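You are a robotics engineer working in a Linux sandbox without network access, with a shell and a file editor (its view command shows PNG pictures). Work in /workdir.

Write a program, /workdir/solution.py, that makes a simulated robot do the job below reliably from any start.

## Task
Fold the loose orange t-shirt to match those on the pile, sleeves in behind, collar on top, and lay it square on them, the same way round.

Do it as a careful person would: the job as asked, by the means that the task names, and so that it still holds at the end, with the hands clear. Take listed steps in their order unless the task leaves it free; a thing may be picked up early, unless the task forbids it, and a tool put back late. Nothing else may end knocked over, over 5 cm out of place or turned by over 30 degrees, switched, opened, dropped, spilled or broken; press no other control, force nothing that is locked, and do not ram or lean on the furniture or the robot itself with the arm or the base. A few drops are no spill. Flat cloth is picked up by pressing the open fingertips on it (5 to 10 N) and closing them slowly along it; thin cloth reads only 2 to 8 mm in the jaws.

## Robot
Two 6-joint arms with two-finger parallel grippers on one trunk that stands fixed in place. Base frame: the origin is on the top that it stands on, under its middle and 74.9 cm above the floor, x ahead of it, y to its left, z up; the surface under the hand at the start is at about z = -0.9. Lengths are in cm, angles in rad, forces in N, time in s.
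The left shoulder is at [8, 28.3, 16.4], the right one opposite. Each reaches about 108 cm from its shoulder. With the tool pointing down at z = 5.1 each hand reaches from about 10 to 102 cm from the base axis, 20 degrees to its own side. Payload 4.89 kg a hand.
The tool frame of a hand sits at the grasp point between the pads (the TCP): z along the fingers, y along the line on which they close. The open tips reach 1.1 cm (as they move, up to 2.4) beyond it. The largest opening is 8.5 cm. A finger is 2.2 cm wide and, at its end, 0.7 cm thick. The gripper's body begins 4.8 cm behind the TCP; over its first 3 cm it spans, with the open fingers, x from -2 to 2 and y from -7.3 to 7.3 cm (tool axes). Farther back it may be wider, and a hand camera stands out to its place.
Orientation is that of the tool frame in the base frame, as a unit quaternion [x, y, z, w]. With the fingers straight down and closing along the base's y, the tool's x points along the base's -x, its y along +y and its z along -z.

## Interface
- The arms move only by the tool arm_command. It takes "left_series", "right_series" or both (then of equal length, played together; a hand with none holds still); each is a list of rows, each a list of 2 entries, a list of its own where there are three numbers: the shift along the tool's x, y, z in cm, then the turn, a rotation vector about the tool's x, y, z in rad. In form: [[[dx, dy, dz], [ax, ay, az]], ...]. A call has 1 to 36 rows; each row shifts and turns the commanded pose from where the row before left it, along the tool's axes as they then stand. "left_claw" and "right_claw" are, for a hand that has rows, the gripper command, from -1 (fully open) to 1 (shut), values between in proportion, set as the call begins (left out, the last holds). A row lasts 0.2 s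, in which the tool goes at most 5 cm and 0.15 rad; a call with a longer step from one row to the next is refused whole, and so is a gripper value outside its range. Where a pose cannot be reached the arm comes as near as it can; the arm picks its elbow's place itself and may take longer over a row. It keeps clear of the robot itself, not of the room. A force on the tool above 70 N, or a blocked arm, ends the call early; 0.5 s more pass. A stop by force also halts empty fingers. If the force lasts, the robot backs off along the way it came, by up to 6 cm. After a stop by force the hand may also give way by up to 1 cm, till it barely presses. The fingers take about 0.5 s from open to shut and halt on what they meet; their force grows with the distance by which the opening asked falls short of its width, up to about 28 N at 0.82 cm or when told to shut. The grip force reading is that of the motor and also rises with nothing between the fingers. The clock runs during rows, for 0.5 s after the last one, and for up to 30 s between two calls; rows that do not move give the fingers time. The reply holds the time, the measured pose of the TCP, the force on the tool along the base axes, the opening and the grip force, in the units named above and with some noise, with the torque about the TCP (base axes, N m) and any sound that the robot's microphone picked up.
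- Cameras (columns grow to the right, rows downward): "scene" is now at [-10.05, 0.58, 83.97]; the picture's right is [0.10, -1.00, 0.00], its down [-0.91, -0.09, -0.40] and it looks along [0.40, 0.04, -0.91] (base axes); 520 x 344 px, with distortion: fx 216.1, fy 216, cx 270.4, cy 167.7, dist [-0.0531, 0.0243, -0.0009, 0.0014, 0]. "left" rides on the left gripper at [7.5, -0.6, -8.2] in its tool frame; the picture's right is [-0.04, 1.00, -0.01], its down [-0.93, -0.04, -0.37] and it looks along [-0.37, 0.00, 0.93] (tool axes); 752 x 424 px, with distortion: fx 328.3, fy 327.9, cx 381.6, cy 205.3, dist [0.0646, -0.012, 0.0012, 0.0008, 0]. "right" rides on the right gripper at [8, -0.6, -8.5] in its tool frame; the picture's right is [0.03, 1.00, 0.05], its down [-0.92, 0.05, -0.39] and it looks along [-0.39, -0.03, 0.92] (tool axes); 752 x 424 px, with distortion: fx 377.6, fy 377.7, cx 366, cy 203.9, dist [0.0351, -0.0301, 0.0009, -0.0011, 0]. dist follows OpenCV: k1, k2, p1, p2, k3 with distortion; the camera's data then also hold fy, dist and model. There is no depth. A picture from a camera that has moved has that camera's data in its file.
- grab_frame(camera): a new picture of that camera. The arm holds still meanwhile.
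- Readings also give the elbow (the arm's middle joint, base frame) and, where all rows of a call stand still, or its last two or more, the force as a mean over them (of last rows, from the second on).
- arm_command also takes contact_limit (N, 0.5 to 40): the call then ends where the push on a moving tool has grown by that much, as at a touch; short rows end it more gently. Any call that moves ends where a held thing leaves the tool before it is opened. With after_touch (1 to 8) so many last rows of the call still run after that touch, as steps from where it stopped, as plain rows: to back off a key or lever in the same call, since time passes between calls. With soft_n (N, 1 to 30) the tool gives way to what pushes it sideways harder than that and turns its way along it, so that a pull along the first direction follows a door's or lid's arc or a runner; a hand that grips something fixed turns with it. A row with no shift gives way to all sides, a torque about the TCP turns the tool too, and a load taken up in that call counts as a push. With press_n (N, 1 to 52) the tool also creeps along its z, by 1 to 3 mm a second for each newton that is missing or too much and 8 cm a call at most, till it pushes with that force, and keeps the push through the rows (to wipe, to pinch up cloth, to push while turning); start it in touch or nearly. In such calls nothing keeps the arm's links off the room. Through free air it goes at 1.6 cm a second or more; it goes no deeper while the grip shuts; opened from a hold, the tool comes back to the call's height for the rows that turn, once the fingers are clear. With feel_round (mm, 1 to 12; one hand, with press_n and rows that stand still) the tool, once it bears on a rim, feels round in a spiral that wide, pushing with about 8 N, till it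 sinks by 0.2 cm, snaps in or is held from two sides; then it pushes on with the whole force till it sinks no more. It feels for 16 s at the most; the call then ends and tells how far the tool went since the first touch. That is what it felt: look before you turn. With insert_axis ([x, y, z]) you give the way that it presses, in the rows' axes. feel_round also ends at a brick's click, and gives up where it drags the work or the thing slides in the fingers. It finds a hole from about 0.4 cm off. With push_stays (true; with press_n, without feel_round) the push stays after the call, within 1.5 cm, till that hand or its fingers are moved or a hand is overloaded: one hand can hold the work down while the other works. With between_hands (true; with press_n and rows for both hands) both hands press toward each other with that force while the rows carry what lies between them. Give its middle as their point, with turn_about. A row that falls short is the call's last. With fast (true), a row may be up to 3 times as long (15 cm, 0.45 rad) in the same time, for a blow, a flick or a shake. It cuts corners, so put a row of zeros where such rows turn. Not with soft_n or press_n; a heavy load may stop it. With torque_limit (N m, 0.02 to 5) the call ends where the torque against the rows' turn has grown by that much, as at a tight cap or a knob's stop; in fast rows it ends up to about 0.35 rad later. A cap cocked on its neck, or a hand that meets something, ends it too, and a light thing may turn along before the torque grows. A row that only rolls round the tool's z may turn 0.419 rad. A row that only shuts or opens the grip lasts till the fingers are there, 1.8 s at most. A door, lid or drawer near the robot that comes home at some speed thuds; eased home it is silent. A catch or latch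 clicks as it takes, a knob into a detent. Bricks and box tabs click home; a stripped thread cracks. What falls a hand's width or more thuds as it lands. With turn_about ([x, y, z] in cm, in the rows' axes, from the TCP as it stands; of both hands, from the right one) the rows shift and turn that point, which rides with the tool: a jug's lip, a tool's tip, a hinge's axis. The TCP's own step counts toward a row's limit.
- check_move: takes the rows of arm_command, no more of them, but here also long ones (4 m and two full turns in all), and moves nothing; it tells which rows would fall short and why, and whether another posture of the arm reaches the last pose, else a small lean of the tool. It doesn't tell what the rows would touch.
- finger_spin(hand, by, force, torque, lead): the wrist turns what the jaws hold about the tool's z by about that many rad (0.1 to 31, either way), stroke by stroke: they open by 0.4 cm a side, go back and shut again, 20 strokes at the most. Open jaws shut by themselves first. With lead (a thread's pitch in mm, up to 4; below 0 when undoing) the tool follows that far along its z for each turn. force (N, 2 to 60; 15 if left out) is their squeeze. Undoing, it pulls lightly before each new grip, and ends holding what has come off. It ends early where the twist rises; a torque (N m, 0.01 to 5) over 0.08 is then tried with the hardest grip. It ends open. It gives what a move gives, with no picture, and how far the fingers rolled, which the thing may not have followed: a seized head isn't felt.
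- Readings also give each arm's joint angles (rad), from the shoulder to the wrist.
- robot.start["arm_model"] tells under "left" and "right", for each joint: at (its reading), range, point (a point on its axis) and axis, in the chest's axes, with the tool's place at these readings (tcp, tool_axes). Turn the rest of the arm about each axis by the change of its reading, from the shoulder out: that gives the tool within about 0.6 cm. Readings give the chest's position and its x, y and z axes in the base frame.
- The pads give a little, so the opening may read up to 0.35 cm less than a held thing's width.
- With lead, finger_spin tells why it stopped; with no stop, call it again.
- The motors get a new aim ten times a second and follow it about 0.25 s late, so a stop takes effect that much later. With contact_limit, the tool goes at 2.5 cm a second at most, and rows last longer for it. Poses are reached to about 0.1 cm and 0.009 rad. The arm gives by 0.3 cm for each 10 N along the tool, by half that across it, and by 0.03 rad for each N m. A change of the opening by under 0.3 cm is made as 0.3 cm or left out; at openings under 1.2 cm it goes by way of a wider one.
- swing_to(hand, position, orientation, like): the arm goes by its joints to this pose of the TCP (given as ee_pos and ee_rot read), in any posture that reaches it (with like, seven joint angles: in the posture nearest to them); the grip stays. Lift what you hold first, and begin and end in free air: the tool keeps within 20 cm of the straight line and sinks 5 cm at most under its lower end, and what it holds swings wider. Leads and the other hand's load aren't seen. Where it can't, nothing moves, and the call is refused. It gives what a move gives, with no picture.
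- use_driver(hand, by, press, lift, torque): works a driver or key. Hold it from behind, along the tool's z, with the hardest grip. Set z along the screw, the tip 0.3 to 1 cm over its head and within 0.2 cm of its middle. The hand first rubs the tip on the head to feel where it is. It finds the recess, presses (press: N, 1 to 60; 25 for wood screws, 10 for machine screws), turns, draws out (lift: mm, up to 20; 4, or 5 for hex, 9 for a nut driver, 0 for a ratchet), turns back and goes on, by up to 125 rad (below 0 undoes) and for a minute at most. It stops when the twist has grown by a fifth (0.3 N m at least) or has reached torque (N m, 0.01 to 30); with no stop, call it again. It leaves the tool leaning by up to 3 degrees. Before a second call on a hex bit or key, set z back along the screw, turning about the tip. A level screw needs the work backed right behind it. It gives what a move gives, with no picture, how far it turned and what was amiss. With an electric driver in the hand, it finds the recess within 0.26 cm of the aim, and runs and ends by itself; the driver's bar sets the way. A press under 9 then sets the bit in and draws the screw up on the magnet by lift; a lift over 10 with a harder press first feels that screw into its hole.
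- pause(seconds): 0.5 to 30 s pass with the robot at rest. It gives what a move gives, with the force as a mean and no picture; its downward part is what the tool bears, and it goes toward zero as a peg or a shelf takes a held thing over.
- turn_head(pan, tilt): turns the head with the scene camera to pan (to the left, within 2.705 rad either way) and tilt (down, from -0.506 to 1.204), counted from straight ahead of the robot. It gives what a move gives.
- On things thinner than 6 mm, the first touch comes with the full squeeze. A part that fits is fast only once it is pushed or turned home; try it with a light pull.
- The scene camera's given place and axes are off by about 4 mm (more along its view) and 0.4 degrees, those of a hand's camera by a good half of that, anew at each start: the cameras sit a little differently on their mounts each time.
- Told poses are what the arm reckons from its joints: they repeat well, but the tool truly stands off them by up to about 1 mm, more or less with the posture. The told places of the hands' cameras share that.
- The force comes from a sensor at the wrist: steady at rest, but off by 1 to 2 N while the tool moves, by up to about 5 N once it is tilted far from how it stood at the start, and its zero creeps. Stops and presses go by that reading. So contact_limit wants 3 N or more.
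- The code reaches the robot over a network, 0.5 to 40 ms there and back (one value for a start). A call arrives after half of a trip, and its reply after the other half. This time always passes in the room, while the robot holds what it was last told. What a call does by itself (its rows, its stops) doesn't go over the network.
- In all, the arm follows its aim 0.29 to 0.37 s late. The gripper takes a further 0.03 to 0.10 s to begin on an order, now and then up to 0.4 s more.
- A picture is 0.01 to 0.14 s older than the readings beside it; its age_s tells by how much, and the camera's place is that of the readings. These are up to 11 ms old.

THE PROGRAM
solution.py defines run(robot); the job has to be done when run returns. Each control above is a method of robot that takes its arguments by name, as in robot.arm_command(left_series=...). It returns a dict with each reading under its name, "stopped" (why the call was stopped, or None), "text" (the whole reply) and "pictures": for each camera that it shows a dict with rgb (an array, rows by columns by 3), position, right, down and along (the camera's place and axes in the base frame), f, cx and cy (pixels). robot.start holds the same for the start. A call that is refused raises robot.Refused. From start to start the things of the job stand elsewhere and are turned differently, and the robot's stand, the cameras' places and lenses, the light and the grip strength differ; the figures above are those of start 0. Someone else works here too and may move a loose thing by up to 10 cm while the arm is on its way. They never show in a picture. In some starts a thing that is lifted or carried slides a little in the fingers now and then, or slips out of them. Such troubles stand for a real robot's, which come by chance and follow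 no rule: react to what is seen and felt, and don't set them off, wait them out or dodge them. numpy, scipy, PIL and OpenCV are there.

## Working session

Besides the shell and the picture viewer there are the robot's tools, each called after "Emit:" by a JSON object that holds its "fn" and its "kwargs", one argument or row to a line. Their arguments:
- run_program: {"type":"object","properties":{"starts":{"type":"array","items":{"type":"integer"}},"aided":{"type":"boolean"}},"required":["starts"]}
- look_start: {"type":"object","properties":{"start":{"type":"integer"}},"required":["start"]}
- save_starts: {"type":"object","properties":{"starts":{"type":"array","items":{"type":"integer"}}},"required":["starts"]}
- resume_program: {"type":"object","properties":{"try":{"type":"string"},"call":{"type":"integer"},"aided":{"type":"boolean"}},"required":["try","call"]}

Start 0 reads:
t: 0.0
left_ee_pos: [63.53, 36.97, 32.23]
left_ee_rot: [0.0, 1.0, 0.0, 0.0]
left_force: [0.0, 0.0, 0.0]
left_torque: [0.0, 0.0, 0.0]
left_gripper_width: 8.53
left_gripper_force: 0.1
left_joint angles: [-0.147, 0.166, 0.0, 1.454, 1.62, 1.571, -0.147]
left_elbow: [13.01, 42.29, 58.3]
right_ee_pos: [53.24, -17.78, 31.94]
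right_ee_rot: [0.001, 1.0, -0.002, 0.0]
right_force: [0.0, 0.0, 0.0]
right_torque: [0.0, 0.0, 0.0]
right_gripper_width: 8.53
right_gripper_force: 0.1
right_joint angles: [0.22, 0.054, 0.0, 1.585, 1.637, 1.573, 0.222]
right_elbow: [8.1, -40.8, 58.78]
chest position: [-0.01, -0.01, 16.39]
chest axes: [[1.0, 0.0, 0.0], [0.0, 1.0, 0.0], [0.0, 0.0, 1.0]]
head pan, tilt: [0.098, 1.155]
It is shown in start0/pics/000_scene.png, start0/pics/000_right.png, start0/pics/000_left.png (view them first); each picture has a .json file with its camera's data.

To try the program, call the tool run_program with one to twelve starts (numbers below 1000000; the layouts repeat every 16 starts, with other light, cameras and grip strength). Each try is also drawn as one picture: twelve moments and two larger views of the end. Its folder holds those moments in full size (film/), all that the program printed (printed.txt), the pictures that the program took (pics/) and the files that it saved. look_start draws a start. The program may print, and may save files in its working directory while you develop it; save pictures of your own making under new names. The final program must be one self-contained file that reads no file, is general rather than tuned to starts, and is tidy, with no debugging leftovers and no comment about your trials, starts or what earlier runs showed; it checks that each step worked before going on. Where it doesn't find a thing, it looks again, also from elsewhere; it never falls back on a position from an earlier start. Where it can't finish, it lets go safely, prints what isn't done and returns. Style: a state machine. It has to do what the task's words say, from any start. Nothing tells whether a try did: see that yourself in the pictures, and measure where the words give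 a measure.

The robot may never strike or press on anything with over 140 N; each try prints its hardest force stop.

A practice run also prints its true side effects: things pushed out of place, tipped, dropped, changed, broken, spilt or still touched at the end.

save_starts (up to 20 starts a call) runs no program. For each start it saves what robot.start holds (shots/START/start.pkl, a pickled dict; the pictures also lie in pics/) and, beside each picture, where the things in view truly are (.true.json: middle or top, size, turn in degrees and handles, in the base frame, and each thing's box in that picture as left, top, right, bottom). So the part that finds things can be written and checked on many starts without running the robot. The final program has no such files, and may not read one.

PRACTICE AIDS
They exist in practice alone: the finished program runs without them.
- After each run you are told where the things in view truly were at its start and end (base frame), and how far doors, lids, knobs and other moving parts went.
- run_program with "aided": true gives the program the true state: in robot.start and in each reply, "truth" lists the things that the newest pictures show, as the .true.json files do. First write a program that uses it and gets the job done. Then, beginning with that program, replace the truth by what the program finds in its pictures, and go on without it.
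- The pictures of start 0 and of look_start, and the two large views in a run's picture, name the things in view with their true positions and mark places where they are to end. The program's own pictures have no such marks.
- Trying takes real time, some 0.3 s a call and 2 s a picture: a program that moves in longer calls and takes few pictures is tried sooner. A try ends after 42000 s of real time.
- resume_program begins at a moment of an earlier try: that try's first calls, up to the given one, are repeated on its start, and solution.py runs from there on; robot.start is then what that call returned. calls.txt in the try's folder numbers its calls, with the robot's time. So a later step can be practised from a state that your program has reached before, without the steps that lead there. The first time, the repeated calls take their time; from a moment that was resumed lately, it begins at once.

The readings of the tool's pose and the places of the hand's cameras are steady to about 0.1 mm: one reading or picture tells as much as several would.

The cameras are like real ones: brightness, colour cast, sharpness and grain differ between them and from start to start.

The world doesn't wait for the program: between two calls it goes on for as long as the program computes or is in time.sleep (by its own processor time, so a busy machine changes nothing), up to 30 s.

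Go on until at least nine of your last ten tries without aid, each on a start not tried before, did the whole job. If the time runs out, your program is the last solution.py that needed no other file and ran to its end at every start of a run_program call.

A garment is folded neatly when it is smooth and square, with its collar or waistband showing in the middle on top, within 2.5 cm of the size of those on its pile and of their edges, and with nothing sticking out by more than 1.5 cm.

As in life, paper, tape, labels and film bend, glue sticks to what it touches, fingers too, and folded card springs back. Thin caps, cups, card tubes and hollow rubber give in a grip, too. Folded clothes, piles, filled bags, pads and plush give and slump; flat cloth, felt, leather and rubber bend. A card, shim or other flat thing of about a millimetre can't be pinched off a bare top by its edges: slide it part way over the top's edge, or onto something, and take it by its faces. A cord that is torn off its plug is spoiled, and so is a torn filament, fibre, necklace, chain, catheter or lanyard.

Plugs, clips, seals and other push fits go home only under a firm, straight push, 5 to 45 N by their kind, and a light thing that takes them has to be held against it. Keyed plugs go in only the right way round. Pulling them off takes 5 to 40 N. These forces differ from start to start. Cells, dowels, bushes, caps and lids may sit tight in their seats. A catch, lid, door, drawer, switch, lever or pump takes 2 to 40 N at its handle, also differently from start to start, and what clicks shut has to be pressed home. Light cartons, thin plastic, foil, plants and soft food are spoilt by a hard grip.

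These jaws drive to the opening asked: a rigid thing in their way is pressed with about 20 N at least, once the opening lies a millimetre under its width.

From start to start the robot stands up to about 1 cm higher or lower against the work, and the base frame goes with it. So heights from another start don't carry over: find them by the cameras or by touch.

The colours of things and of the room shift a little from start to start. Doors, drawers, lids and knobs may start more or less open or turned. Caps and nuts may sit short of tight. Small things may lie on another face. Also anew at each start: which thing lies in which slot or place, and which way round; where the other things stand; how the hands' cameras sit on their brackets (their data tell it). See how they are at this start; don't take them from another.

```bash
cd /workdir; ls -laR . | head -50; cat start0/pics/*.json; nproc; python3 -V
```

```text
.:
total 16
drwxr-xr-x  4 agent agent 4096 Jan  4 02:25 .
drwxr-xr-x 22 root  root  4096 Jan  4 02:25 ..
drwxr-xr-x  2 agent agent 4096 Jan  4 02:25 pics
drwxr-xr-x  3 agent agent 4096 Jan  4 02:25 start0

./pics:
total 8
drwxr-xr-x 2 agent agent 4096 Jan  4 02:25 .
drwxr-xr-x 4 agent agent 4096 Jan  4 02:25 ..

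./start0:
total 12
drwxr-xr-x 3 agent agent 4096 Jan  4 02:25 .
drwxr-xr-x 4 agent agent 4096 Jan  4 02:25 ..
drwxr-xr-x 2 agent agent 4096 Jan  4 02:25 pics

./start0/pics:
total 1048
drwxr-xr-x 2 agent agent   4096 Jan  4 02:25 .
drwxr-xr-x 3 agent agent   4096 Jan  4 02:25 ..
-rw-r--r-- 1 agent agent    271 Jan  1  1970 000_left.json
-rw-r--r-- 1 agent agent 388417 Jan  1  1970 000_left.png
-rw-r--r-- 1 agent agent    275 Jan  1  1970 000_right.json
-rw-r--r-- 1 agent agent 378073 Jan  1  1970 000_right.png
-rw-r--r-- 1 agent agent    274 Jan  1  1970 000_scene.json
-rw-r--r-- 1 agent agent 281567 Jan  1  1970 000_scene.png
{"position": [56.1, 36.37, 40.38], "right": [0.0394, 0.9991, 0.0156], "down": [0.9299, -0.0423, 0.3654], "along": [0.3658, 0.0002, -0.9308], "f": 328.3, "cx": 381.6, "cy": 205.3, "fy": 327.9, "dist": [0.0646, -0.012, 0.0012, 0.0008, 0], "model": "radial", "age_s": 0.029}{"position": [45.21, -18.24, 40.49], "right": [-0.0286, 0.9984, -0.0485], "down": [0.9197, 0.0453, 0.39], "along": [0.3915, -0.0335, -0.9195], "f": 377.6, "cx": 366.0, "cy": 203.9, "fy": 377.7, "dist": [0.0351, -0.0301, 0.0009, -0.0011, 0], "model": "radial", "age_s": 0.041}{"position": [-10.05, 0.58, 83.97], "right": [0.0977, -0.9952, 0.0], "down": [-0.9105, -0.0894, -0.4038], "along": [0.4019, 0.0395, -0.9148], "f": 216.1, "cx": 270.4, "cy": 167.7, "fy": 216.0, "dist": [-0.0531, 0.0243, -0.0009, 0.0014, 0], "model": "radial", "age_s": 0.037}2
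Python 3.13.15
```

View /workdir/start0/pics/000_scene.png

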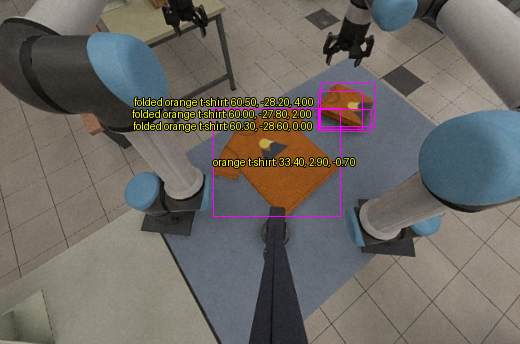

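View /workdir/start0/pics/000_right.png

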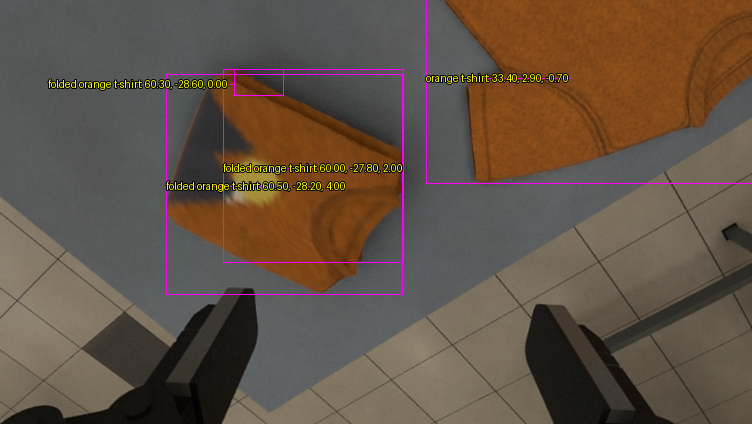

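View /workdir/start0/pics/000_left.png

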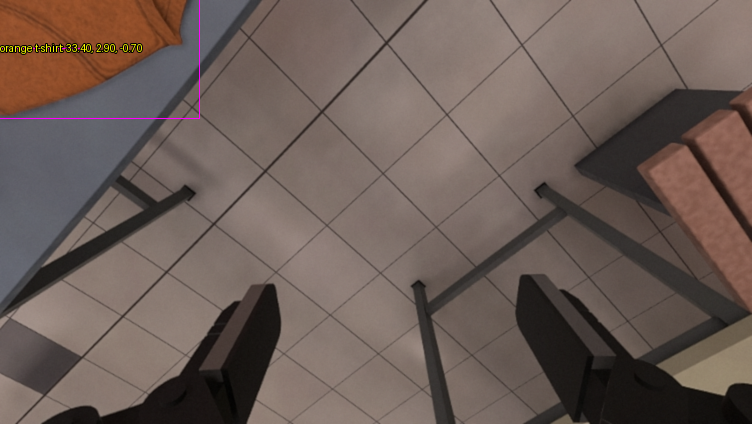

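Emit:
{"fn": "save_starts", "kwargs": {
  "starts": [0,1,2,3,4,5,6,7,8,9,10,11,12,13,14,15]
}}

```text
shots/0: start.pkl, pics/000_scene.true.json, pics/000_right.true.json, pics/000_left.true.json
shots/1: start.pkl, pics/000_scene.true.json, pics/000_right.true.json, pics/000_left.true.json
shots/2: start.pkl, pics/000_scene.true.json, pics/000_right.true.json, pics/000_left.true.json
shots/3: start.pkl, pics/000_scene.true.json, pics/000_right.true.json, pics/000_left.true.json
shots/4: start.pkl, pics/000_scene.true.json, pics/000_right.true.json, pics/000_left.true.json
shots/5: start.pkl, pics/000_scene.true.json, pics/000_right.true.json, pics/000_left.true.json
shots/6: start.pkl, pics/000_scene.true.json, pics/000_right.true.json, pics/000_left.true.json
shots/7: start.pkl, pics/000_scene.true.json, pics/000_right.true.json, pics/000_left.true.json
shots/8: start.pkl, pics/000_scene.true.json, pics/000_right.true.json, pics/000_left.true.json
shots/9: start.pkl, pics/000_scene.true.json, pics/000_right.true.json, pics/000_left.true.json
shots/10: start.pkl, pics/000_scene.true.json, pics/000_right.true.json, pics/000_left.true.json
shots/11: start.pkl, pics/000_scene.true.json, pics/000_right.true.json, pics/000_left.true.json
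shots/12: start.pkl, pics/000_scene.true.json, pics/000_right.true.json, pics/000_left.true.json
shots/13: start.pkl, pics/000_scene.true.json, pics/000_right.true.json, pics/000_left.true.json
shots/14: start.pkl, pics/000_scene.true.json, pics/000_right.true.json, pics/000_left.true.json
shots/15: start.pkl, pics/000_scene.true.json, pics/000_right.true.json, pics/000_left.true.json
```

Emit:
{"fn": "look_start", "kwargs": {
  "start": 1
}}

```text
t: 0.0
left_ee_pos: [44.29, 47.14, 26.66]
left_ee_rot: [0.001, 1.0, 0.001, 0.0]
left_force: [0.0, 0.0, 0.0]
left_torque: [0.0, 0.0, 0.0]
left_gripper_width: 8.53
left_gripper_force: 0.0
left_joint angles: [-0.487, -0.298, 0.0, 2.026, 1.73, 1.571, -0.489]
left_elbow: [-4.71, 35.5, 56.99]
right_ee_pos: [47.35, -3.85, 30.0]
right_ee_rot: [0.0, 1.0, 0.0, 0.002]
right_force: [0.0, 0.0, 0.0]
right_torque: [0.0, 0.0, 0.0]
right_gripper_width: 8.53
right_gripper_force: 0.1
right_joint angles: [0.506, 0.134, 0.0, 1.548, 1.684, 1.573, 0.504]
right_elbow: [10.61, -38.59, 58.5]
chest position: [-0.0, -0.01, 16.38]
chest axes: [[1.0, -0.0004, 0.0], [0.0004, 1.0, 0.0], [0.0, 0.0, 1.0]]
head pan, tilt: [0.557, 1.031]
pictures: runs/002_start1/pics/000_scene.png, runs/002_start1/pics/000_right.png, runs/002_start1/pics/000_left.png
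```

```bash
cd /workdir; cat shots/0/pics/000_scene.true.json; echo; python3 -c "
import pickle
d=pickle.load(open('shots/0/start.pkl','rb'))
for k,v in d.items():
    if k=='pictures':
        for c,p in v.items(): print(c,{a:(b if a!='rgb' else (b.shape,b.dtype)) for a,b in p.items()})
    else: print(k,repr(v))
"
python3 -c "
import json
for s in range(16):
    d=json.load(open(f'shots/{s}/pics/000_scene.true.json'))
    print(s,d)
" | cut -c1-900
python3 -c "
from PIL import Image
for k in range(2):
  W=Image.new('RGB',(520*3,344*3))
  for s in range(8):
    im=Image.open(f'shots/{s+8*k}/pics/000_scene.png');print(im.size)
    W.paste(im,(520*(s%3),344*(s//3)))
  W.save(f'pics/all{k}.png')
"; pip list 2>/dev/null
```

```text
{"time_s": 0.0, "things": [{"name": "orange t-shirt", "centre": [33.4, 2.9, -0.7], "corners": [[59.4, -6.2, -0.8], [22.8, 28.5, -0.6], [5.4, -2.5, -0.8], [29.6, -25.3, -0.7]], "top_z": 0.1, "own_corners": [[5.4, -2.5, -0.8], [29.6, -25.3, -0.7], [59.4, -6.2, -0.8], [22.8, 28.5, -0.6]], "lies_open": 1.0, "neck": [47.3, 17.7, -0.8], "box": [213, 108, 340, 216]}, {"name": "folded orange t-shirt", "centre": [60.5, -28.2, 4.0], "corners": [[72.9, -24.5, 4.6], [56.3, -16.0, 4.7], [49.2, -35.2, 4.2], [61.6, -41.6, 4.1]], "top_z": 5.1, "box": [320, 83, 374, 126]}, {"name": "folded orange t-shirt", "centre": [60.0, -27.8, 2.0], "corners": [[72.3, -24.0, 2.7], [55.6, -15.7, 2.6], [48.8, -35.1, 2.3], [61.4, -41.2, 2.2]], "top_z": 3.0, "box": [318, 91, 362, 129]}, {"name": "folded orange t-shirt", "centre": [60.3, -28.6, 0.0], "corners": [[72.7, -25.3, 0.7], [60.0, -15.5, 0.6], [48.8, -35.3, 0.3], [61.1, -42.0, 0.3]], "top_z": 1.0, "box": [319, 109, 371, 131]}]}
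stopped None
text 't: 0.0\nleft_ee_pos: [63.53, 36.97, 32.23]\nleft_ee_rot: [0.0, 1.0, 0.0, 0.0]\nleft_force: [0.0, 0.0, 0.0]\nleft_torque: [0.0, 0.0, 0.0]\nleft_gripper_width: 8.53\nleft_gripper_force: 0.1\nleft_joint angles: [-0.147, 0.166, 0.0, 1.454, 1.62, 1.571, -0.147]\nleft_elbow: [13.01, 42.29, 58.3]\nright_ee_pos: [53.24, -17.78, 31.94]\nright_ee_rot: [0.001, 1.0, -0.002, 0.0]\nright_force: [0.0, 0.0, 0.0]\nright_torque: [0.0, 0.0, 0.0]\nright_gripper_width: 8.53\nright_gripper_force: 0.1\nright_joint angles: [0.22, 0.054, 0.0, 1.585, 1.637, 1.573, 0.222]\nright_elbow: [8.1, -40.8, 58.78]\nchest position: [-0.01, -0.01, 16.39]\nchest axes: [[1.0, 0.0, 0.0], [0.0, 1.0, 0.0], [0.0, 0.0, 1.0]]\nhead pan, tilt: [0.098, 1.155]'
t 0.0
left_ee_pos [63.53, 36.97, 32.23]
left_ee_rot [0.0, 1.0, 0.0, 0.0]
left_force [0.0, 0.0, 0.0]
left_torque [0.0, 0.0, 0.0]
left_gripper_width 8.53
left_gripper_force 0.1
left_joint angles [-0.147, 0.166, 0.0, 1.454, 1.62, 1.571, -0.147]
left_elbow [13.01, 42.29, 58.3]
right_ee_pos [53.24, -17.78, 31.94]
right_ee_rot [0.001, 1.0, -0.002, 0.0]
right_force [0.0, 0.0, 0.0]
right_torque [0.0, 0.0, 0.0]
right_gripper_width 8.53
right_gripper_force 0.1
right_joint angles [0.22, 0.054, 0.0, 1.585, 1.637, 1.573, 0.222]
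right_elbow [8.1, -40.8, 58.78]
chest position [-0.01, -0.01, 16.39]
chest axes [[1.0, 0.0, 0.0], [0.0, 1.0, 0.0], [0.0, 0.0, 1.0]]
head pan, tilt [0.098, 1.155]
scene {'position': array([-10.05,   0.58,  83.97]), 'right': array([ 0.0977, -0.9952,  0.    ]), 'down': array([-0.9105, -0.0894, -0.4038]), 'along': array([ 0.4019,  0.0395, -0.9148]), 'f': 216.1, 'cx': 270.4, 'cy': 167.7, 'fy': 216.0, 'dist': array([-0.0531,  0.0243, -0.0009,  0.0014,  0.    ]), 'model': 'radial', 'age_s': 0.037, 'rgb': ((344, 520, 3), dtype('uint8'))}
right {'position': array([ 45.21, -18.24,  40.49]), 'right': array([-0.0286,  0.9984, -0.0485]), 'down': array([0.9197, 0.0453, 0.39  ]), 'along': array([ 0.3915, -0.0335, -0.9195]), 'f': 377.6, 'cx': 366.0, 'cy': 203.9, 'fy': 377.7, 'dist': array([ 0.0351, -0.0301,  0.0009, -0.0011,  0.    ]), 'model': 'radial', 'age_s': 0.041, 'rgb': ((424, 752, 3), dtype('uint8'))}
left {'position': array([56.1 , 36.37, 40.38]), 'right': array([0.0394, 0.9991, 0.0156]), 'down': array([ 0.9299, -0.0423,  0.3654]), 'along': array([ 3.658e-01,  2.000e-04, -9.308e-01]), 'f': 328.3, 'cx': 381.6, 'cy': 205.3, 'fy': 327.9, 'dist': array([ 0.0646, -0.012 ,  0.0012,  0.0008,  0.    ]), 'model': 'radial', 'age_s': 0.029, 'rgb': ((424, 752, 3), dtype('uint8'))}
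arm_model {'left': {'at': [-0.14696, 0.16546, 0.0, 1.45351, 1.61949, 1.57062, -0.14678], 'range': [[-2.96706, 2.96706], [-1.65806, 1.95477], [0.0, 0.0], [0.03491, 2.86234], [-1.15192, 4.76475], [-2.96706, 2.96706], [-3.05433, 3.05433]], 'point': [[6.0, 42.0, 0.0], [8.02, 28.35, 0.0], [8.02, 28.35, 0.0], [13.03, 42.33, 41.92], [51.76, 48.06, 40.04], [53.62, 35.5, 40.04], [63.52, 36.96, 30.04]], 'axis': [[0.0, 0.0, -1.0], [-0.1463, 0.9892, 0.0], [0.0, 0.0, 0.0], [-0.1463, 0.9892, 0.0], [0.1463, -0.9892, 0.0], [0.9892, 0.1463, 0.0005], [-0.0006, 0.0001, 1.0]], 'slides': [False, False, False, False, False, False, False], 'tcp': [63.52, 36.96, 15.84], 'tool_axes': [[-1.0, -0.0001, -0.0006], [-0.0001, 1.0, -0.0001], [0.0006, -0.0001, -1.0]]}, 'right': {'at': [0.21991, 0.05428, 0.0, 1.58476, 1.63764, 1.57341, 0.22078], 'range': [[-2.96706, 2.96706], [-1.65806, 1.95477], [0.0, 0.0], [0.03491, 2.86234], [-1.15192, 4.76475], [-2.96706, 2.96706], [-3.05433, 3.05433]], 'point': [[6.0, -42.0, 0.0], [2.99, -28.53, 0.0], [2.99, -28.53, 0.0], [8.1, -40.81, 42.44], [46.26, -32.28, 39.77], [43.49, -19.89, 39.77], [53.24, -17.74, 29.75]], 'axis': [[0.0, 0.0, 1.0], [-0.2181, 0.9759, 0.0], [0.0, 0.0, 0.0], [-0.2181, 0.9759, 0.0], [0.2181, -0.9759, 0.0], [-0.9759, -0.2181, 0.0014], [-0.0008, -0.0028, -1.0]], 'slides': [False, False, False, False, False, False, False], 'tcp': [53.23, -17.78, 15.55], 'tool_axes': [[-1.0, 0.0009, 0.0008], [0.0009, 1.0, -0.0028], [-0.0008, -0.0028, -1.0]]}}
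0 {'time_s': 0.0, 'things': [{'name': 'orange t-shirt', 'centre': [33.4, 2.9, -0.7], 'corners': [[59.4, -6.2, -0.8], [22.8, 28.5, -0.6], [5.4, -2.5, -0.8], [29.6, -25.3, -0.7]], 'top_z': 0.1, 'own_corners': [[5.4, -2.5, -0.8], [29.6, -25.3, -0.7], [59.4, -6.2, -0.8], [22.8, 28.5, -0.6]], 'lies_open': 1.0, 'neck': [47.3, 17.7, -0.8], 'box': [213, 108, 340, 216]}, {'name': 'folded orange t-shirt', 'centre': [60.5, -28.2, 4.0], 'corners': [[72.9, -24.5, 4.6], [56.3, -16.0, 4.7], [49.2, -35.2, 4.2], [61.6, -41.6, 4.1]], 'top_z': 5.1, 'box': [320, 83, 374, 126]}, {'name': 'folded orange t-shirt', 'centre': [60.0, -27.8, 2.0], 'corners': [[72.3, -24.0, 2.7], [55.6, -15.7, 2.6], [48.8, -35.1, 2.3], [61.4, -41.2, 2.2]], 'top_z': 3.0, 'box': [318, 91, 362, 129]}, {'name': 'folded orange t-shirt', 'centre': [60.3, -28.6, 0.0], 'corners': [[72.7, -25.3, 0.7], [60.0, -15.5, 0.6], [48.8, -35.3, 0.3],
1 {'time_s': 0.0, 'things': [{'name': 'orange t-shirt', 'centre': [48.2, 23.0, -0.3], 'corners': [[59.1, -2.5, -0.2], [60.3, 47.9, -0.2], [25.5, 40.2, -0.3], [24.7, 6.9, -0.3]], 'top_z': 0.4, 'own_corners': [[25.5, 40.2, -0.3], [24.7, 6.9, -0.3], [59.1, -2.5, -0.2], [60.3, 47.9, -0.2]], 'lies_open': 1.0, 'neck': [68.5, 22.5, -0.3], 'box': [223, 104, 368, 223]}, {'name': 'folded orange t-shirt', 'centre': [25.8, -14.4, 4.4], 'corners': [[38.2, -10.6, 5.0], [21.5, -2.2, 5.1], [14.6, -21.5, 4.6], [27.0, -27.8, 4.5]], 'top_z': 5.5, 'box': [328, 212, 418, 300]}, {'name': 'folded orange t-shirt', 'centre': [25.3, -14.0, 2.4], 'corners': [[37.6, -10.0, 3.1], [20.8, -2.0, 3.0], [14.2, -21.4, 2.7], [26.8, -27.4, 2.6]], 'top_z': 3.5, 'box': [324, 216, 380, 302]}, {'name': 'folded orange t-shirt', 'centre': [25.6, -14.8, 0.5], 'corners': [[38.0, -11.4, 1.1], [21.7, -2.6, -0.5], [14.2, -21.6, 0.8],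 
2 {'time_s': 0.0, 'things': [{'name': 'orange t-shirt', 'centre': [40.6, 1.3, -0.2], 'corners': [[59.9, -18.6, -0.1], [42.9, 28.9, -0.2], [13.2, 9.2, -0.2], [24.4, -22.1, -0.2]], 'top_z': 0.4, 'own_corners': [[13.2, 9.2, -0.2], [24.4, -22.1, -0.2], [59.9, -18.6, -0.1], [42.9, 28.9, -0.2]], 'lies_open': 1.0, 'neck': [59.7, 8.1, -0.2], 'box': [181, 123, 329, 246]}, {'name': 'folded orange t-shirt', 'centre': [47.1, -46.5, 4.5], 'corners': [[59.7, -49.2, 5.2], [46.8, -33.2, 4.7], [34.9, -40.6, 4.6], [43.9, -59.1, 5.1]], 'top_z': 5.6, 'box': [354, 122, 415, 180]}, {'name': 'folded orange t-shirt', 'centre': [47.6, -46.3, 2.5], 'corners': [[60.3, -48.7, 3.1], [47.1, -33.0, 2.8], [35.4, -40.7, 2.7], [44.7, -58.8, 3.2]], 'top_z': 3.5, 'box': [352, 146, 386, 181]}, {'name': 'folded orange t-shirt', 'centre': [46.8, -46.2, 0.5], 'corners': [[59.3, -49.0, -0.4], [46.9, -32.9, 0.9], [34.9, -40.0, 0
3 {'time_s': 0.0, 'things': [{'name': 'orange t-shirt', 'centre': [37.5, 17.7, -0.2], 'corners': [[53.3, 40.2, -0.2], [17.9, 38.2, -0.5], [11.8, 5.7, -0.5], [44.5, -8.3, 3.5]], 'top_z': 3.9, 'own_corners': [[17.9, 38.2, -0.5], [11.8, 5.7, -0.5], [44.5, -8.3, 3.5], [53.3, 40.2, -0.2]], 'lies_open': 1.0, 'neck': [57.2, 13.9, -0.5], 'box': [242, 129, 365, 249]}, {'name': 'folded orange t-shirt', 'centre': [35.7, -14.9, 4.3], 'corners': [[46.6, -21.7, 4.9], [41.9, -3.7, 4.7], [23.0, -11.1, 4.4], [26.5, -24.6, 4.4]], 'top_z': 5.4, 'box': [342, 197, 401, 268]}, {'name': 'folded orange t-shirt', 'centre': [35.6, -14.3, 2.3], 'corners': [[46.6, -20.9, 2.9], [41.6, -3.1, 2.6], [22.9, -10.7, 2.5], [26.7, -24.1, 2.4]], 'top_z': 3.4, 'box': [339, 206, 383, 267]}, {'name': 'folded orange t-shirt', 'centre': [35.3, -15.0, 0.3], 'corners': [[46.0, -22.1, 1.0], [45.0, -6.0, 0.8], [22.7, -10.9, 0.6], [25
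4 {'time_s': 0.0, 'things': [{'name': 'orange t-shirt', 'centre': [27.1, 2.4, 0.0], 'corners': [[54.8, 3.8, 0.0], [7.9, 22.3, 0.0], [3.1, -13.0, -0.1], [34.1, -25.3, 0.0]], 'top_z': 0.6, 'own_corners': [[3.1, -13.0, -0.1], [34.1, -25.3, 0.0], [54.8, 3.8, 0.0], [7.9, 22.3, 0.0]], 'lies_open': 1.0, 'neck': [34.6, 21.3, -0.1], 'box': [215, 89, 372, 239]}, {'name': 'folded orange t-shirt', 'centre': [55.9, -21.1, 4.7], 'corners': [[57.4, -8.3, 5.4], [42.6, -22.6, 4.9], [51.0, -33.7, 4.8], [68.6, -23.3, 5.3]], 'top_z': 5.8, 'box': [331, 61, 404, 121]}, {'name': 'folded orange t-shirt', 'centre': [55.6, -20.6, 2.7], 'corners': [[56.9, -7.8, 3.3], [42.4, -22.3, 3.0], [51.0, -33.3, 2.9], [68.3, -22.5, 3.4]], 'top_z': 3.7, 'box': [329, 81, 399, 125]}, {'name': 'folded orange t-shirt', 'centre': [55.5, -21.4, 0.7], 'corners': [[57.4, -8.8, -0.2], [42.3, -22.5, 1.0], [50.4, -33.8, 1.0], [68.1, -23.
5 {'time_s': 0.0, 'things': [{'name': 'orange t-shirt', 'centre': [42.0, 7.7, -0.5], 'corners': [[61.7, -11.7, -0.4], [43.5, 35.3, -0.5], [14.4, 14.8, -0.6], [26.4, -16.2, -0.5]], 'top_z': 0.1, 'own_corners': [[14.4, 14.8, -0.6], [26.4, -16.2, -0.5], [61.7, -11.7, -0.4], [43.5, 35.3, -0.5]], 'lies_open': 1.0, 'neck': [60.9, 15.0, -0.6], 'box': [193, 111, 329, 226]}, {'name': 'folded orange t-shirt', 'centre': [54.4, -43.0, 4.2], 'corners': [[65.9, -48.9, 4.8], [59.7, -31.3, 4.8], [41.3, -40.4, 4.3], [45.9, -53.5, 4.3]], 'top_z': 5.3, 'box': [367, 107, 429, 158]}, {'name': 'folded orange t-shirt', 'centre': [54.3, -42.4, 2.2], 'corners': [[65.8, -48.1, 2.8], [59.4, -30.6, 2.8], [41.2, -40.0, 2.4], [46.0, -53.1, 2.4]], 'top_z': 3.2, 'box': [365, 119, 425, 162]}, {'name': 'folded orange t-shirt', 'centre': [53.9, -43.2, 0.2], 'corners': [[65.2, -49.4, 0.9], [59.5, -31.7, -0.7], [41.0, -40.2
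6 {'time_s': 0.0, 'things': [{'name': 'orange t-shirt', 'centre': [46.4, 24.9, 0.2], 'corners': [[50.7, -2.4, 0.3], [64.1, 46.2, 0.2], [28.5, 47.2, 0.2], [19.6, 15.1, 0.2]], 'top_z': 0.9, 'own_corners': [[28.5, 47.2, 0.2], [19.6, 15.1, 0.2], [50.7, -2.4, 0.3], [64.1, 46.2, 0.2]], 'lies_open': 1.0, 'neck': [65.9, 19.6, 0.2], 'box': [192, 114, 319, 222]}, {'name': 'folded orange t-shirt', 'centre': [23.9, -14.6, 4.9], 'corners': [[36.8, -14.6, 5.6], [21.0, -1.6, 5.1], [10.9, -11.2, 5.0], [23.3, -27.5, 5.5]], 'top_z': 6.0, 'box': [302, 197, 381, 269]}, {'name': 'folded orange t-shirt', 'centre': [24.4, -14.3, 2.9], 'corners': [[37.3, -14.0, 3.5], [21.2, -1.3, 3.2], [11.3, -11.2, 3.1], [24.0, -27.1, 3.6]], 'top_z': 4.0, 'box': [301, 198, 342, 268]}, {'name': 'folded orange t-shirt', 'centre': [23.6, -14.3, 1.0], 'corners': [[36.4, -14.6, 0.0], [21.0, -1.3, 1.3], [10.7, -10.6, 1.2], [22.6, -2
7 {'time_s': 0.0, 'things': [{'name': 'orange t-shirt', 'centre': [27.7, -14.9, 0.1], 'corners': [[6.4, 2.8, 0.2], [28.5, -42.5, 0.1], [55.8, -19.7, 0.0], [41.3, 10.2, 0.1]], 'top_z': 0.8, 'own_corners': [[55.8, -19.7, 0.0], [41.3, 10.2, 0.1], [6.4, 2.8, 0.2], [28.5, -42.5, 0.1]], 'lies_open': 1.0, 'neck': [9.5, -23.7, 0.0], 'box': [193, 126, 320, 245]}]}
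8 {'time_s': 0.0, 'things': [{'name': 'orange t-shirt', 'centre': [39.0, -2.4, -0.8], 'corners': [[56.4, -23.9, -0.7], [43.6, 24.9, -0.7], [12.3, 7.8, -0.8], [20.8, -24.4, -0.8]], 'top_z': -0.2, 'own_corners': [[12.3, 7.8, -0.8], [20.8, -24.4, -0.8], [56.4, -23.9, -0.7], [43.6, 24.9, -0.7]], 'lies_open': 1.0, 'neck': [58.6, 2.7, -0.8], 'box': [166, 138, 286, 239]}, {'name': 'folded orange t-shirt', 'centre': [46.6, -40.2, 4.0], 'corners': [[58.6, -35.5, 4.6], [39.0, -29.2, 4.1], [33.2, -41.9, 4.1], [50.8, -52.4, 4.5]], 'top_z': 5.0, 'box': [280, 122, 318, 161]}, {'name': 'folded orange t-shirt', 'centre': [47.0, -39.7, 1.9], 'corners': [[58.8, -34.7, 2.5], [39.2, -28.9, 2.2], [33.6, -41.7, 2.1], [51.4, -51.8, 2.6]], 'top_z': 3.0, 'box': [279, 126, 314, 163]}, {'name': 'folded orange t-shirt', 'centre': [46.2, -40.0, 0.0], 'corners': [[58.2, -35.6, -0.9], [39.0, -28.9, 0.3], [32.8, -41.4,
9 {'time_s': 0.0, 'things': [{'name': 'orange t-shirt', 'centre': [42.0, 20.0, -0.4], 'corners': [[50.2, -6.4, -0.3], [56.4, 43.6, -0.3], [21.0, 39.4, -0.4], [16.9, 6.3, -0.4]], 'top_z': 0.2, 'own_corners': [[21.0, 39.4, -0.4], [16.9, 6.3, -0.4], [50.2, -6.4, -0.3], [56.4, 43.6, -0.3]], 'lies_open': 1.0, 'neck': [62.1, 17.5, -0.4], 'box': [230, 99, 367, 229]}, {'name': 'folded orange t-shirt', 'centre': [21.7, -12.5, 4.4], 'corners': [[31.2, -21.4, 4.9], [30.2, -2.7, 5.0], [9.9, -6.3, 4.5], [10.6, -20.3, 4.5]], 'top_z': 5.5, 'box': [324, 197, 401, 287]}, {'name': 'folded orange t-shirt', 'centre': [21.8, -11.9, 2.4], 'corners': [[31.4, -20.7, 1.4], [30.1, -2.0, 2.8], [9.8, -5.9, 2.6], [10.8, -19.9, 2.6]], 'top_z': 3.4, 'box': [322, 201, 376, 286]}, {'name': 'folded orange t-shirt', 'centre': [21.3, -12.6, 0.4], 'corners': [[30.0, -21.3, 1.1], [29.5, -3.5, 1.2], [10.1, -6.3, 0.7], [10.5,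 
10 {'time_s': 0.0, 'things': [{'name': 'orange t-shirt', 'centre': [28.7, 3.1, -0.4], 'corners': [[14.5, 26.8, -0.4], [20.3, -23.3, -0.3], [53.7, -10.8, -0.5], [49.8, 22.3, -0.4]], 'top_z': 0.2, 'own_corners': [[53.7, -10.8, -0.5], [49.8, 22.3, -0.4], [14.5, 26.8, -0.4], [20.3, -23.3, -0.3]], 'lies_open': 1.0, 'neck': [8.6, 0.8, -0.5], 'box': [172, 118, 310, 233]}, {'name': 'folded orange t-shirt', 'centre': [34.8, 38.0, 4.3], 'corners': [[25.4, 46.9, 4.9], [28.0, 26.4, 4.5], [42.0, 26.5, 4.4], [44.1, 47.0, 4.9]], 'top_z': 5.4, 'box': [116, 141, 174, 186]}, {'name': 'folded orange t-shirt', 'centre': [34.2, 38.1, 2.3], 'corners': [[24.6, 46.8, 2.8], [27.6, 26.4, 2.5], [41.6, 26.7, 2.5], [43.4, 47.2, 1.4]], 'top_z': 3.4, 'box': [127, 149, 174, 190]}, {'name': 'folded orange t-shirt', 'centre': [34.8, 37.5, 0.4], 'corners': [[26.1, 46.1, -0.6], [28.0, 26.7, 0.7], [41.4, 26.4, 0.6], [44.0, 
11 {'time_s': 0.0, 'things': [{'name': 'orange t-shirt', 'centre': [36.7, 6.1, -0.6], 'corners': [[28.4, -20.3, -0.5], [62.1, 17.2, -0.5], [30.6, 34.0, -0.6], [8.4, 9.2, -0.6]], 'top_z': 0.0, 'own_corners': [[30.6, 34.0, -0.6], [8.4, 9.2, -0.6], [28.4, -20.3, -0.5], [62.1, 17.2, -0.5]], 'lies_open': 1.0, 'neck': [51.8, -7.4, -0.6], 'box': [198, 94, 357, 234]}]}
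12 {'time_s': 0.0, 'things': [{'name': 'orange t-shirt', 'centre': [43.6, 26.9, 0.0], 'corners': [[51.4, 0.3, 0.0], [58.5, 50.1, 0.0], [22.9, 46.6, -0.1], [18.3, 13.6, 0.0]], 'top_z': 0.6, 'own_corners': [[22.9, 46.6, -0.1], [18.3, 13.6, 0.0], [51.4, 0.3, 0.0], [58.5, 50.1, 0.0]], 'lies_open': 1.0, 'neck': [63.6, 24.1, -0.1], 'box': [256, 113, 384, 246]}, {'name': 'folded orange t-shirt', 'centre': [21.1, -12.8, 4.7], 'corners': [[29.9, -22.2, 5.3], [30.0, -3.6, 5.4], [9.6, -5.9, 4.9], [9.6, -19.9, 4.8]], 'top_z': 5.8, 'box': [334, 246, 427, 351]}, {'name': 'folded orange t-shirt', 'centre': [21.2, -12.2, 2.7], 'corners': [[30.2, -21.4, 3.4], [29.9, -2.8, 3.3], [9.6, -5.6, 3.0], [9.8, -19.5, 2.9]], 'top_z': 3.7, 'box': [331, 248, 383, 347]}, {'name': 'folded orange t-shirt', 'centre': [20.6, -12.8, 0.7], 'corners': [[29.1, -22.4, 1.4], [29.7, -3.9, -0.2], [9.4, -5.7, 1.0], [9.0, -19.6, 1
13 {'time_s': 0.0, 'things': [{'name': 'orange t-shirt', 'centre': [35.2, 8.3, 0.1], 'corners': [[36.1, -19.4, 0.1], [55.5, 27.2, 0.1], [20.3, 32.6, 0.0], [7.4, 1.9, 0.1]], 'top_z': 0.8, 'own_corners': [[20.3, 32.6, 0.0], [7.4, 1.9, 0.1], [36.1, -19.4, 0.1], [55.5, 27.2, 0.1]], 'lies_open': 1.0, 'neck': [53.9, 0.5, 0.0], 'box': [190, 109, 339, 232]}]}
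14 {'time_s': 0.0, 'things': [{'name': 'orange t-shirt', 'centre': [28.4, 3.7, -0.5], 'corners': [[14.9, 28.0, -0.5], [19.0, -22.3, -0.4], [52.8, -11.0, -0.6], [50.1, 22.2, -0.5]], 'top_z': 0.1, 'own_corners': [[52.8, -11.0, -0.6], [50.1, 22.2, -0.5], [14.9, 28.0, -0.5], [19.0, -22.3, -0.4]], 'lies_open': 1.0, 'neck': [8.2, 2.1, -0.6], 'box': [202, 106, 356, 229]}, {'name': 'folded orange t-shirt', 'centre': [37.3, 40.5, 4.2], 'corners': [[26.1, 33.9, 4.8], [46.6, 30.9, 4.4], [50.3, 44.4, 4.3], [31.1, 51.9, 4.8]], 'top_z': 5.3, 'box': [153, 91, 220, 151]}, {'name': 'folded orange t-shirt', 'centre': [37.0, 40.0, 2.2], 'corners': [[26.1, 33.1, 2.7], [46.5, 30.5, 2.4], [50.0, 44.1, 2.4], [30.7, 51.3, 1.3]], 'top_z': 3.3, 'box': [161, 109, 221, 155]}, {'name': 'folded orange t-shirt', 'centre': [37.7, 40.4, 0.3], 'corners': [[27.1, 34.4, 1.0], [46.3, 31.0, 0.5], [50.2, 43.9, 0.5], [32.2, 51
15 {'time_s': 0.0, 'things': [{'name': 'orange t-shirt', 'centre': [31.8, -20.3, 0.0], 'corners': [[9.9, -4.1, -0.1], [34.5, -47.9, 0.1], [60.1, -23.0, 0.0], [43.3, 5.7, 0.0]], 'top_z': 0.9, 'own_corners': [[60.1, -23.0, 0.0], [43.3, 5.7, 0.0], [9.9, -4.1, -0.1], [34.5, -47.9, 0.1]], 'lies_open': 1.0, 'neck': [14.2, -30.4, 0.0], 'box': [157, 100, 307, 246]}, {'name': 'folded orange t-shirt', 'centre': [21.5, 24.1, 4.8], 'corners': [[14.1, 13.5, 5.4], [33.8, 19.1, 4.9], [31.7, 32.9, 4.9], [11.2, 32.0, 5.3]], 'top_z': 5.8, 'box': [70, 202, 156, 298]}, {'name': 'folded orange t-shirt', 'centre': [21.5, 23.5, 2.7], 'corners': [[11.1, 31.2, 3.4], [14.3, 12.8, 3.3], [33.9, 18.7, 3.0], [31.5, 32.5, 2.9]], 'top_z': 3.8, 'box': [98, 204, 160, 299]}]}
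(520, 344)
(520, 344)
(520, 344)
(520, 344)
(520, 344)
(520, 344)
(520, 344)
(520, 344)
(520, 344)
(520, 344)
(520, 344)
(520, 344)
(520, 344)
(520, 344)
(520, 344)
(520, 344)
```

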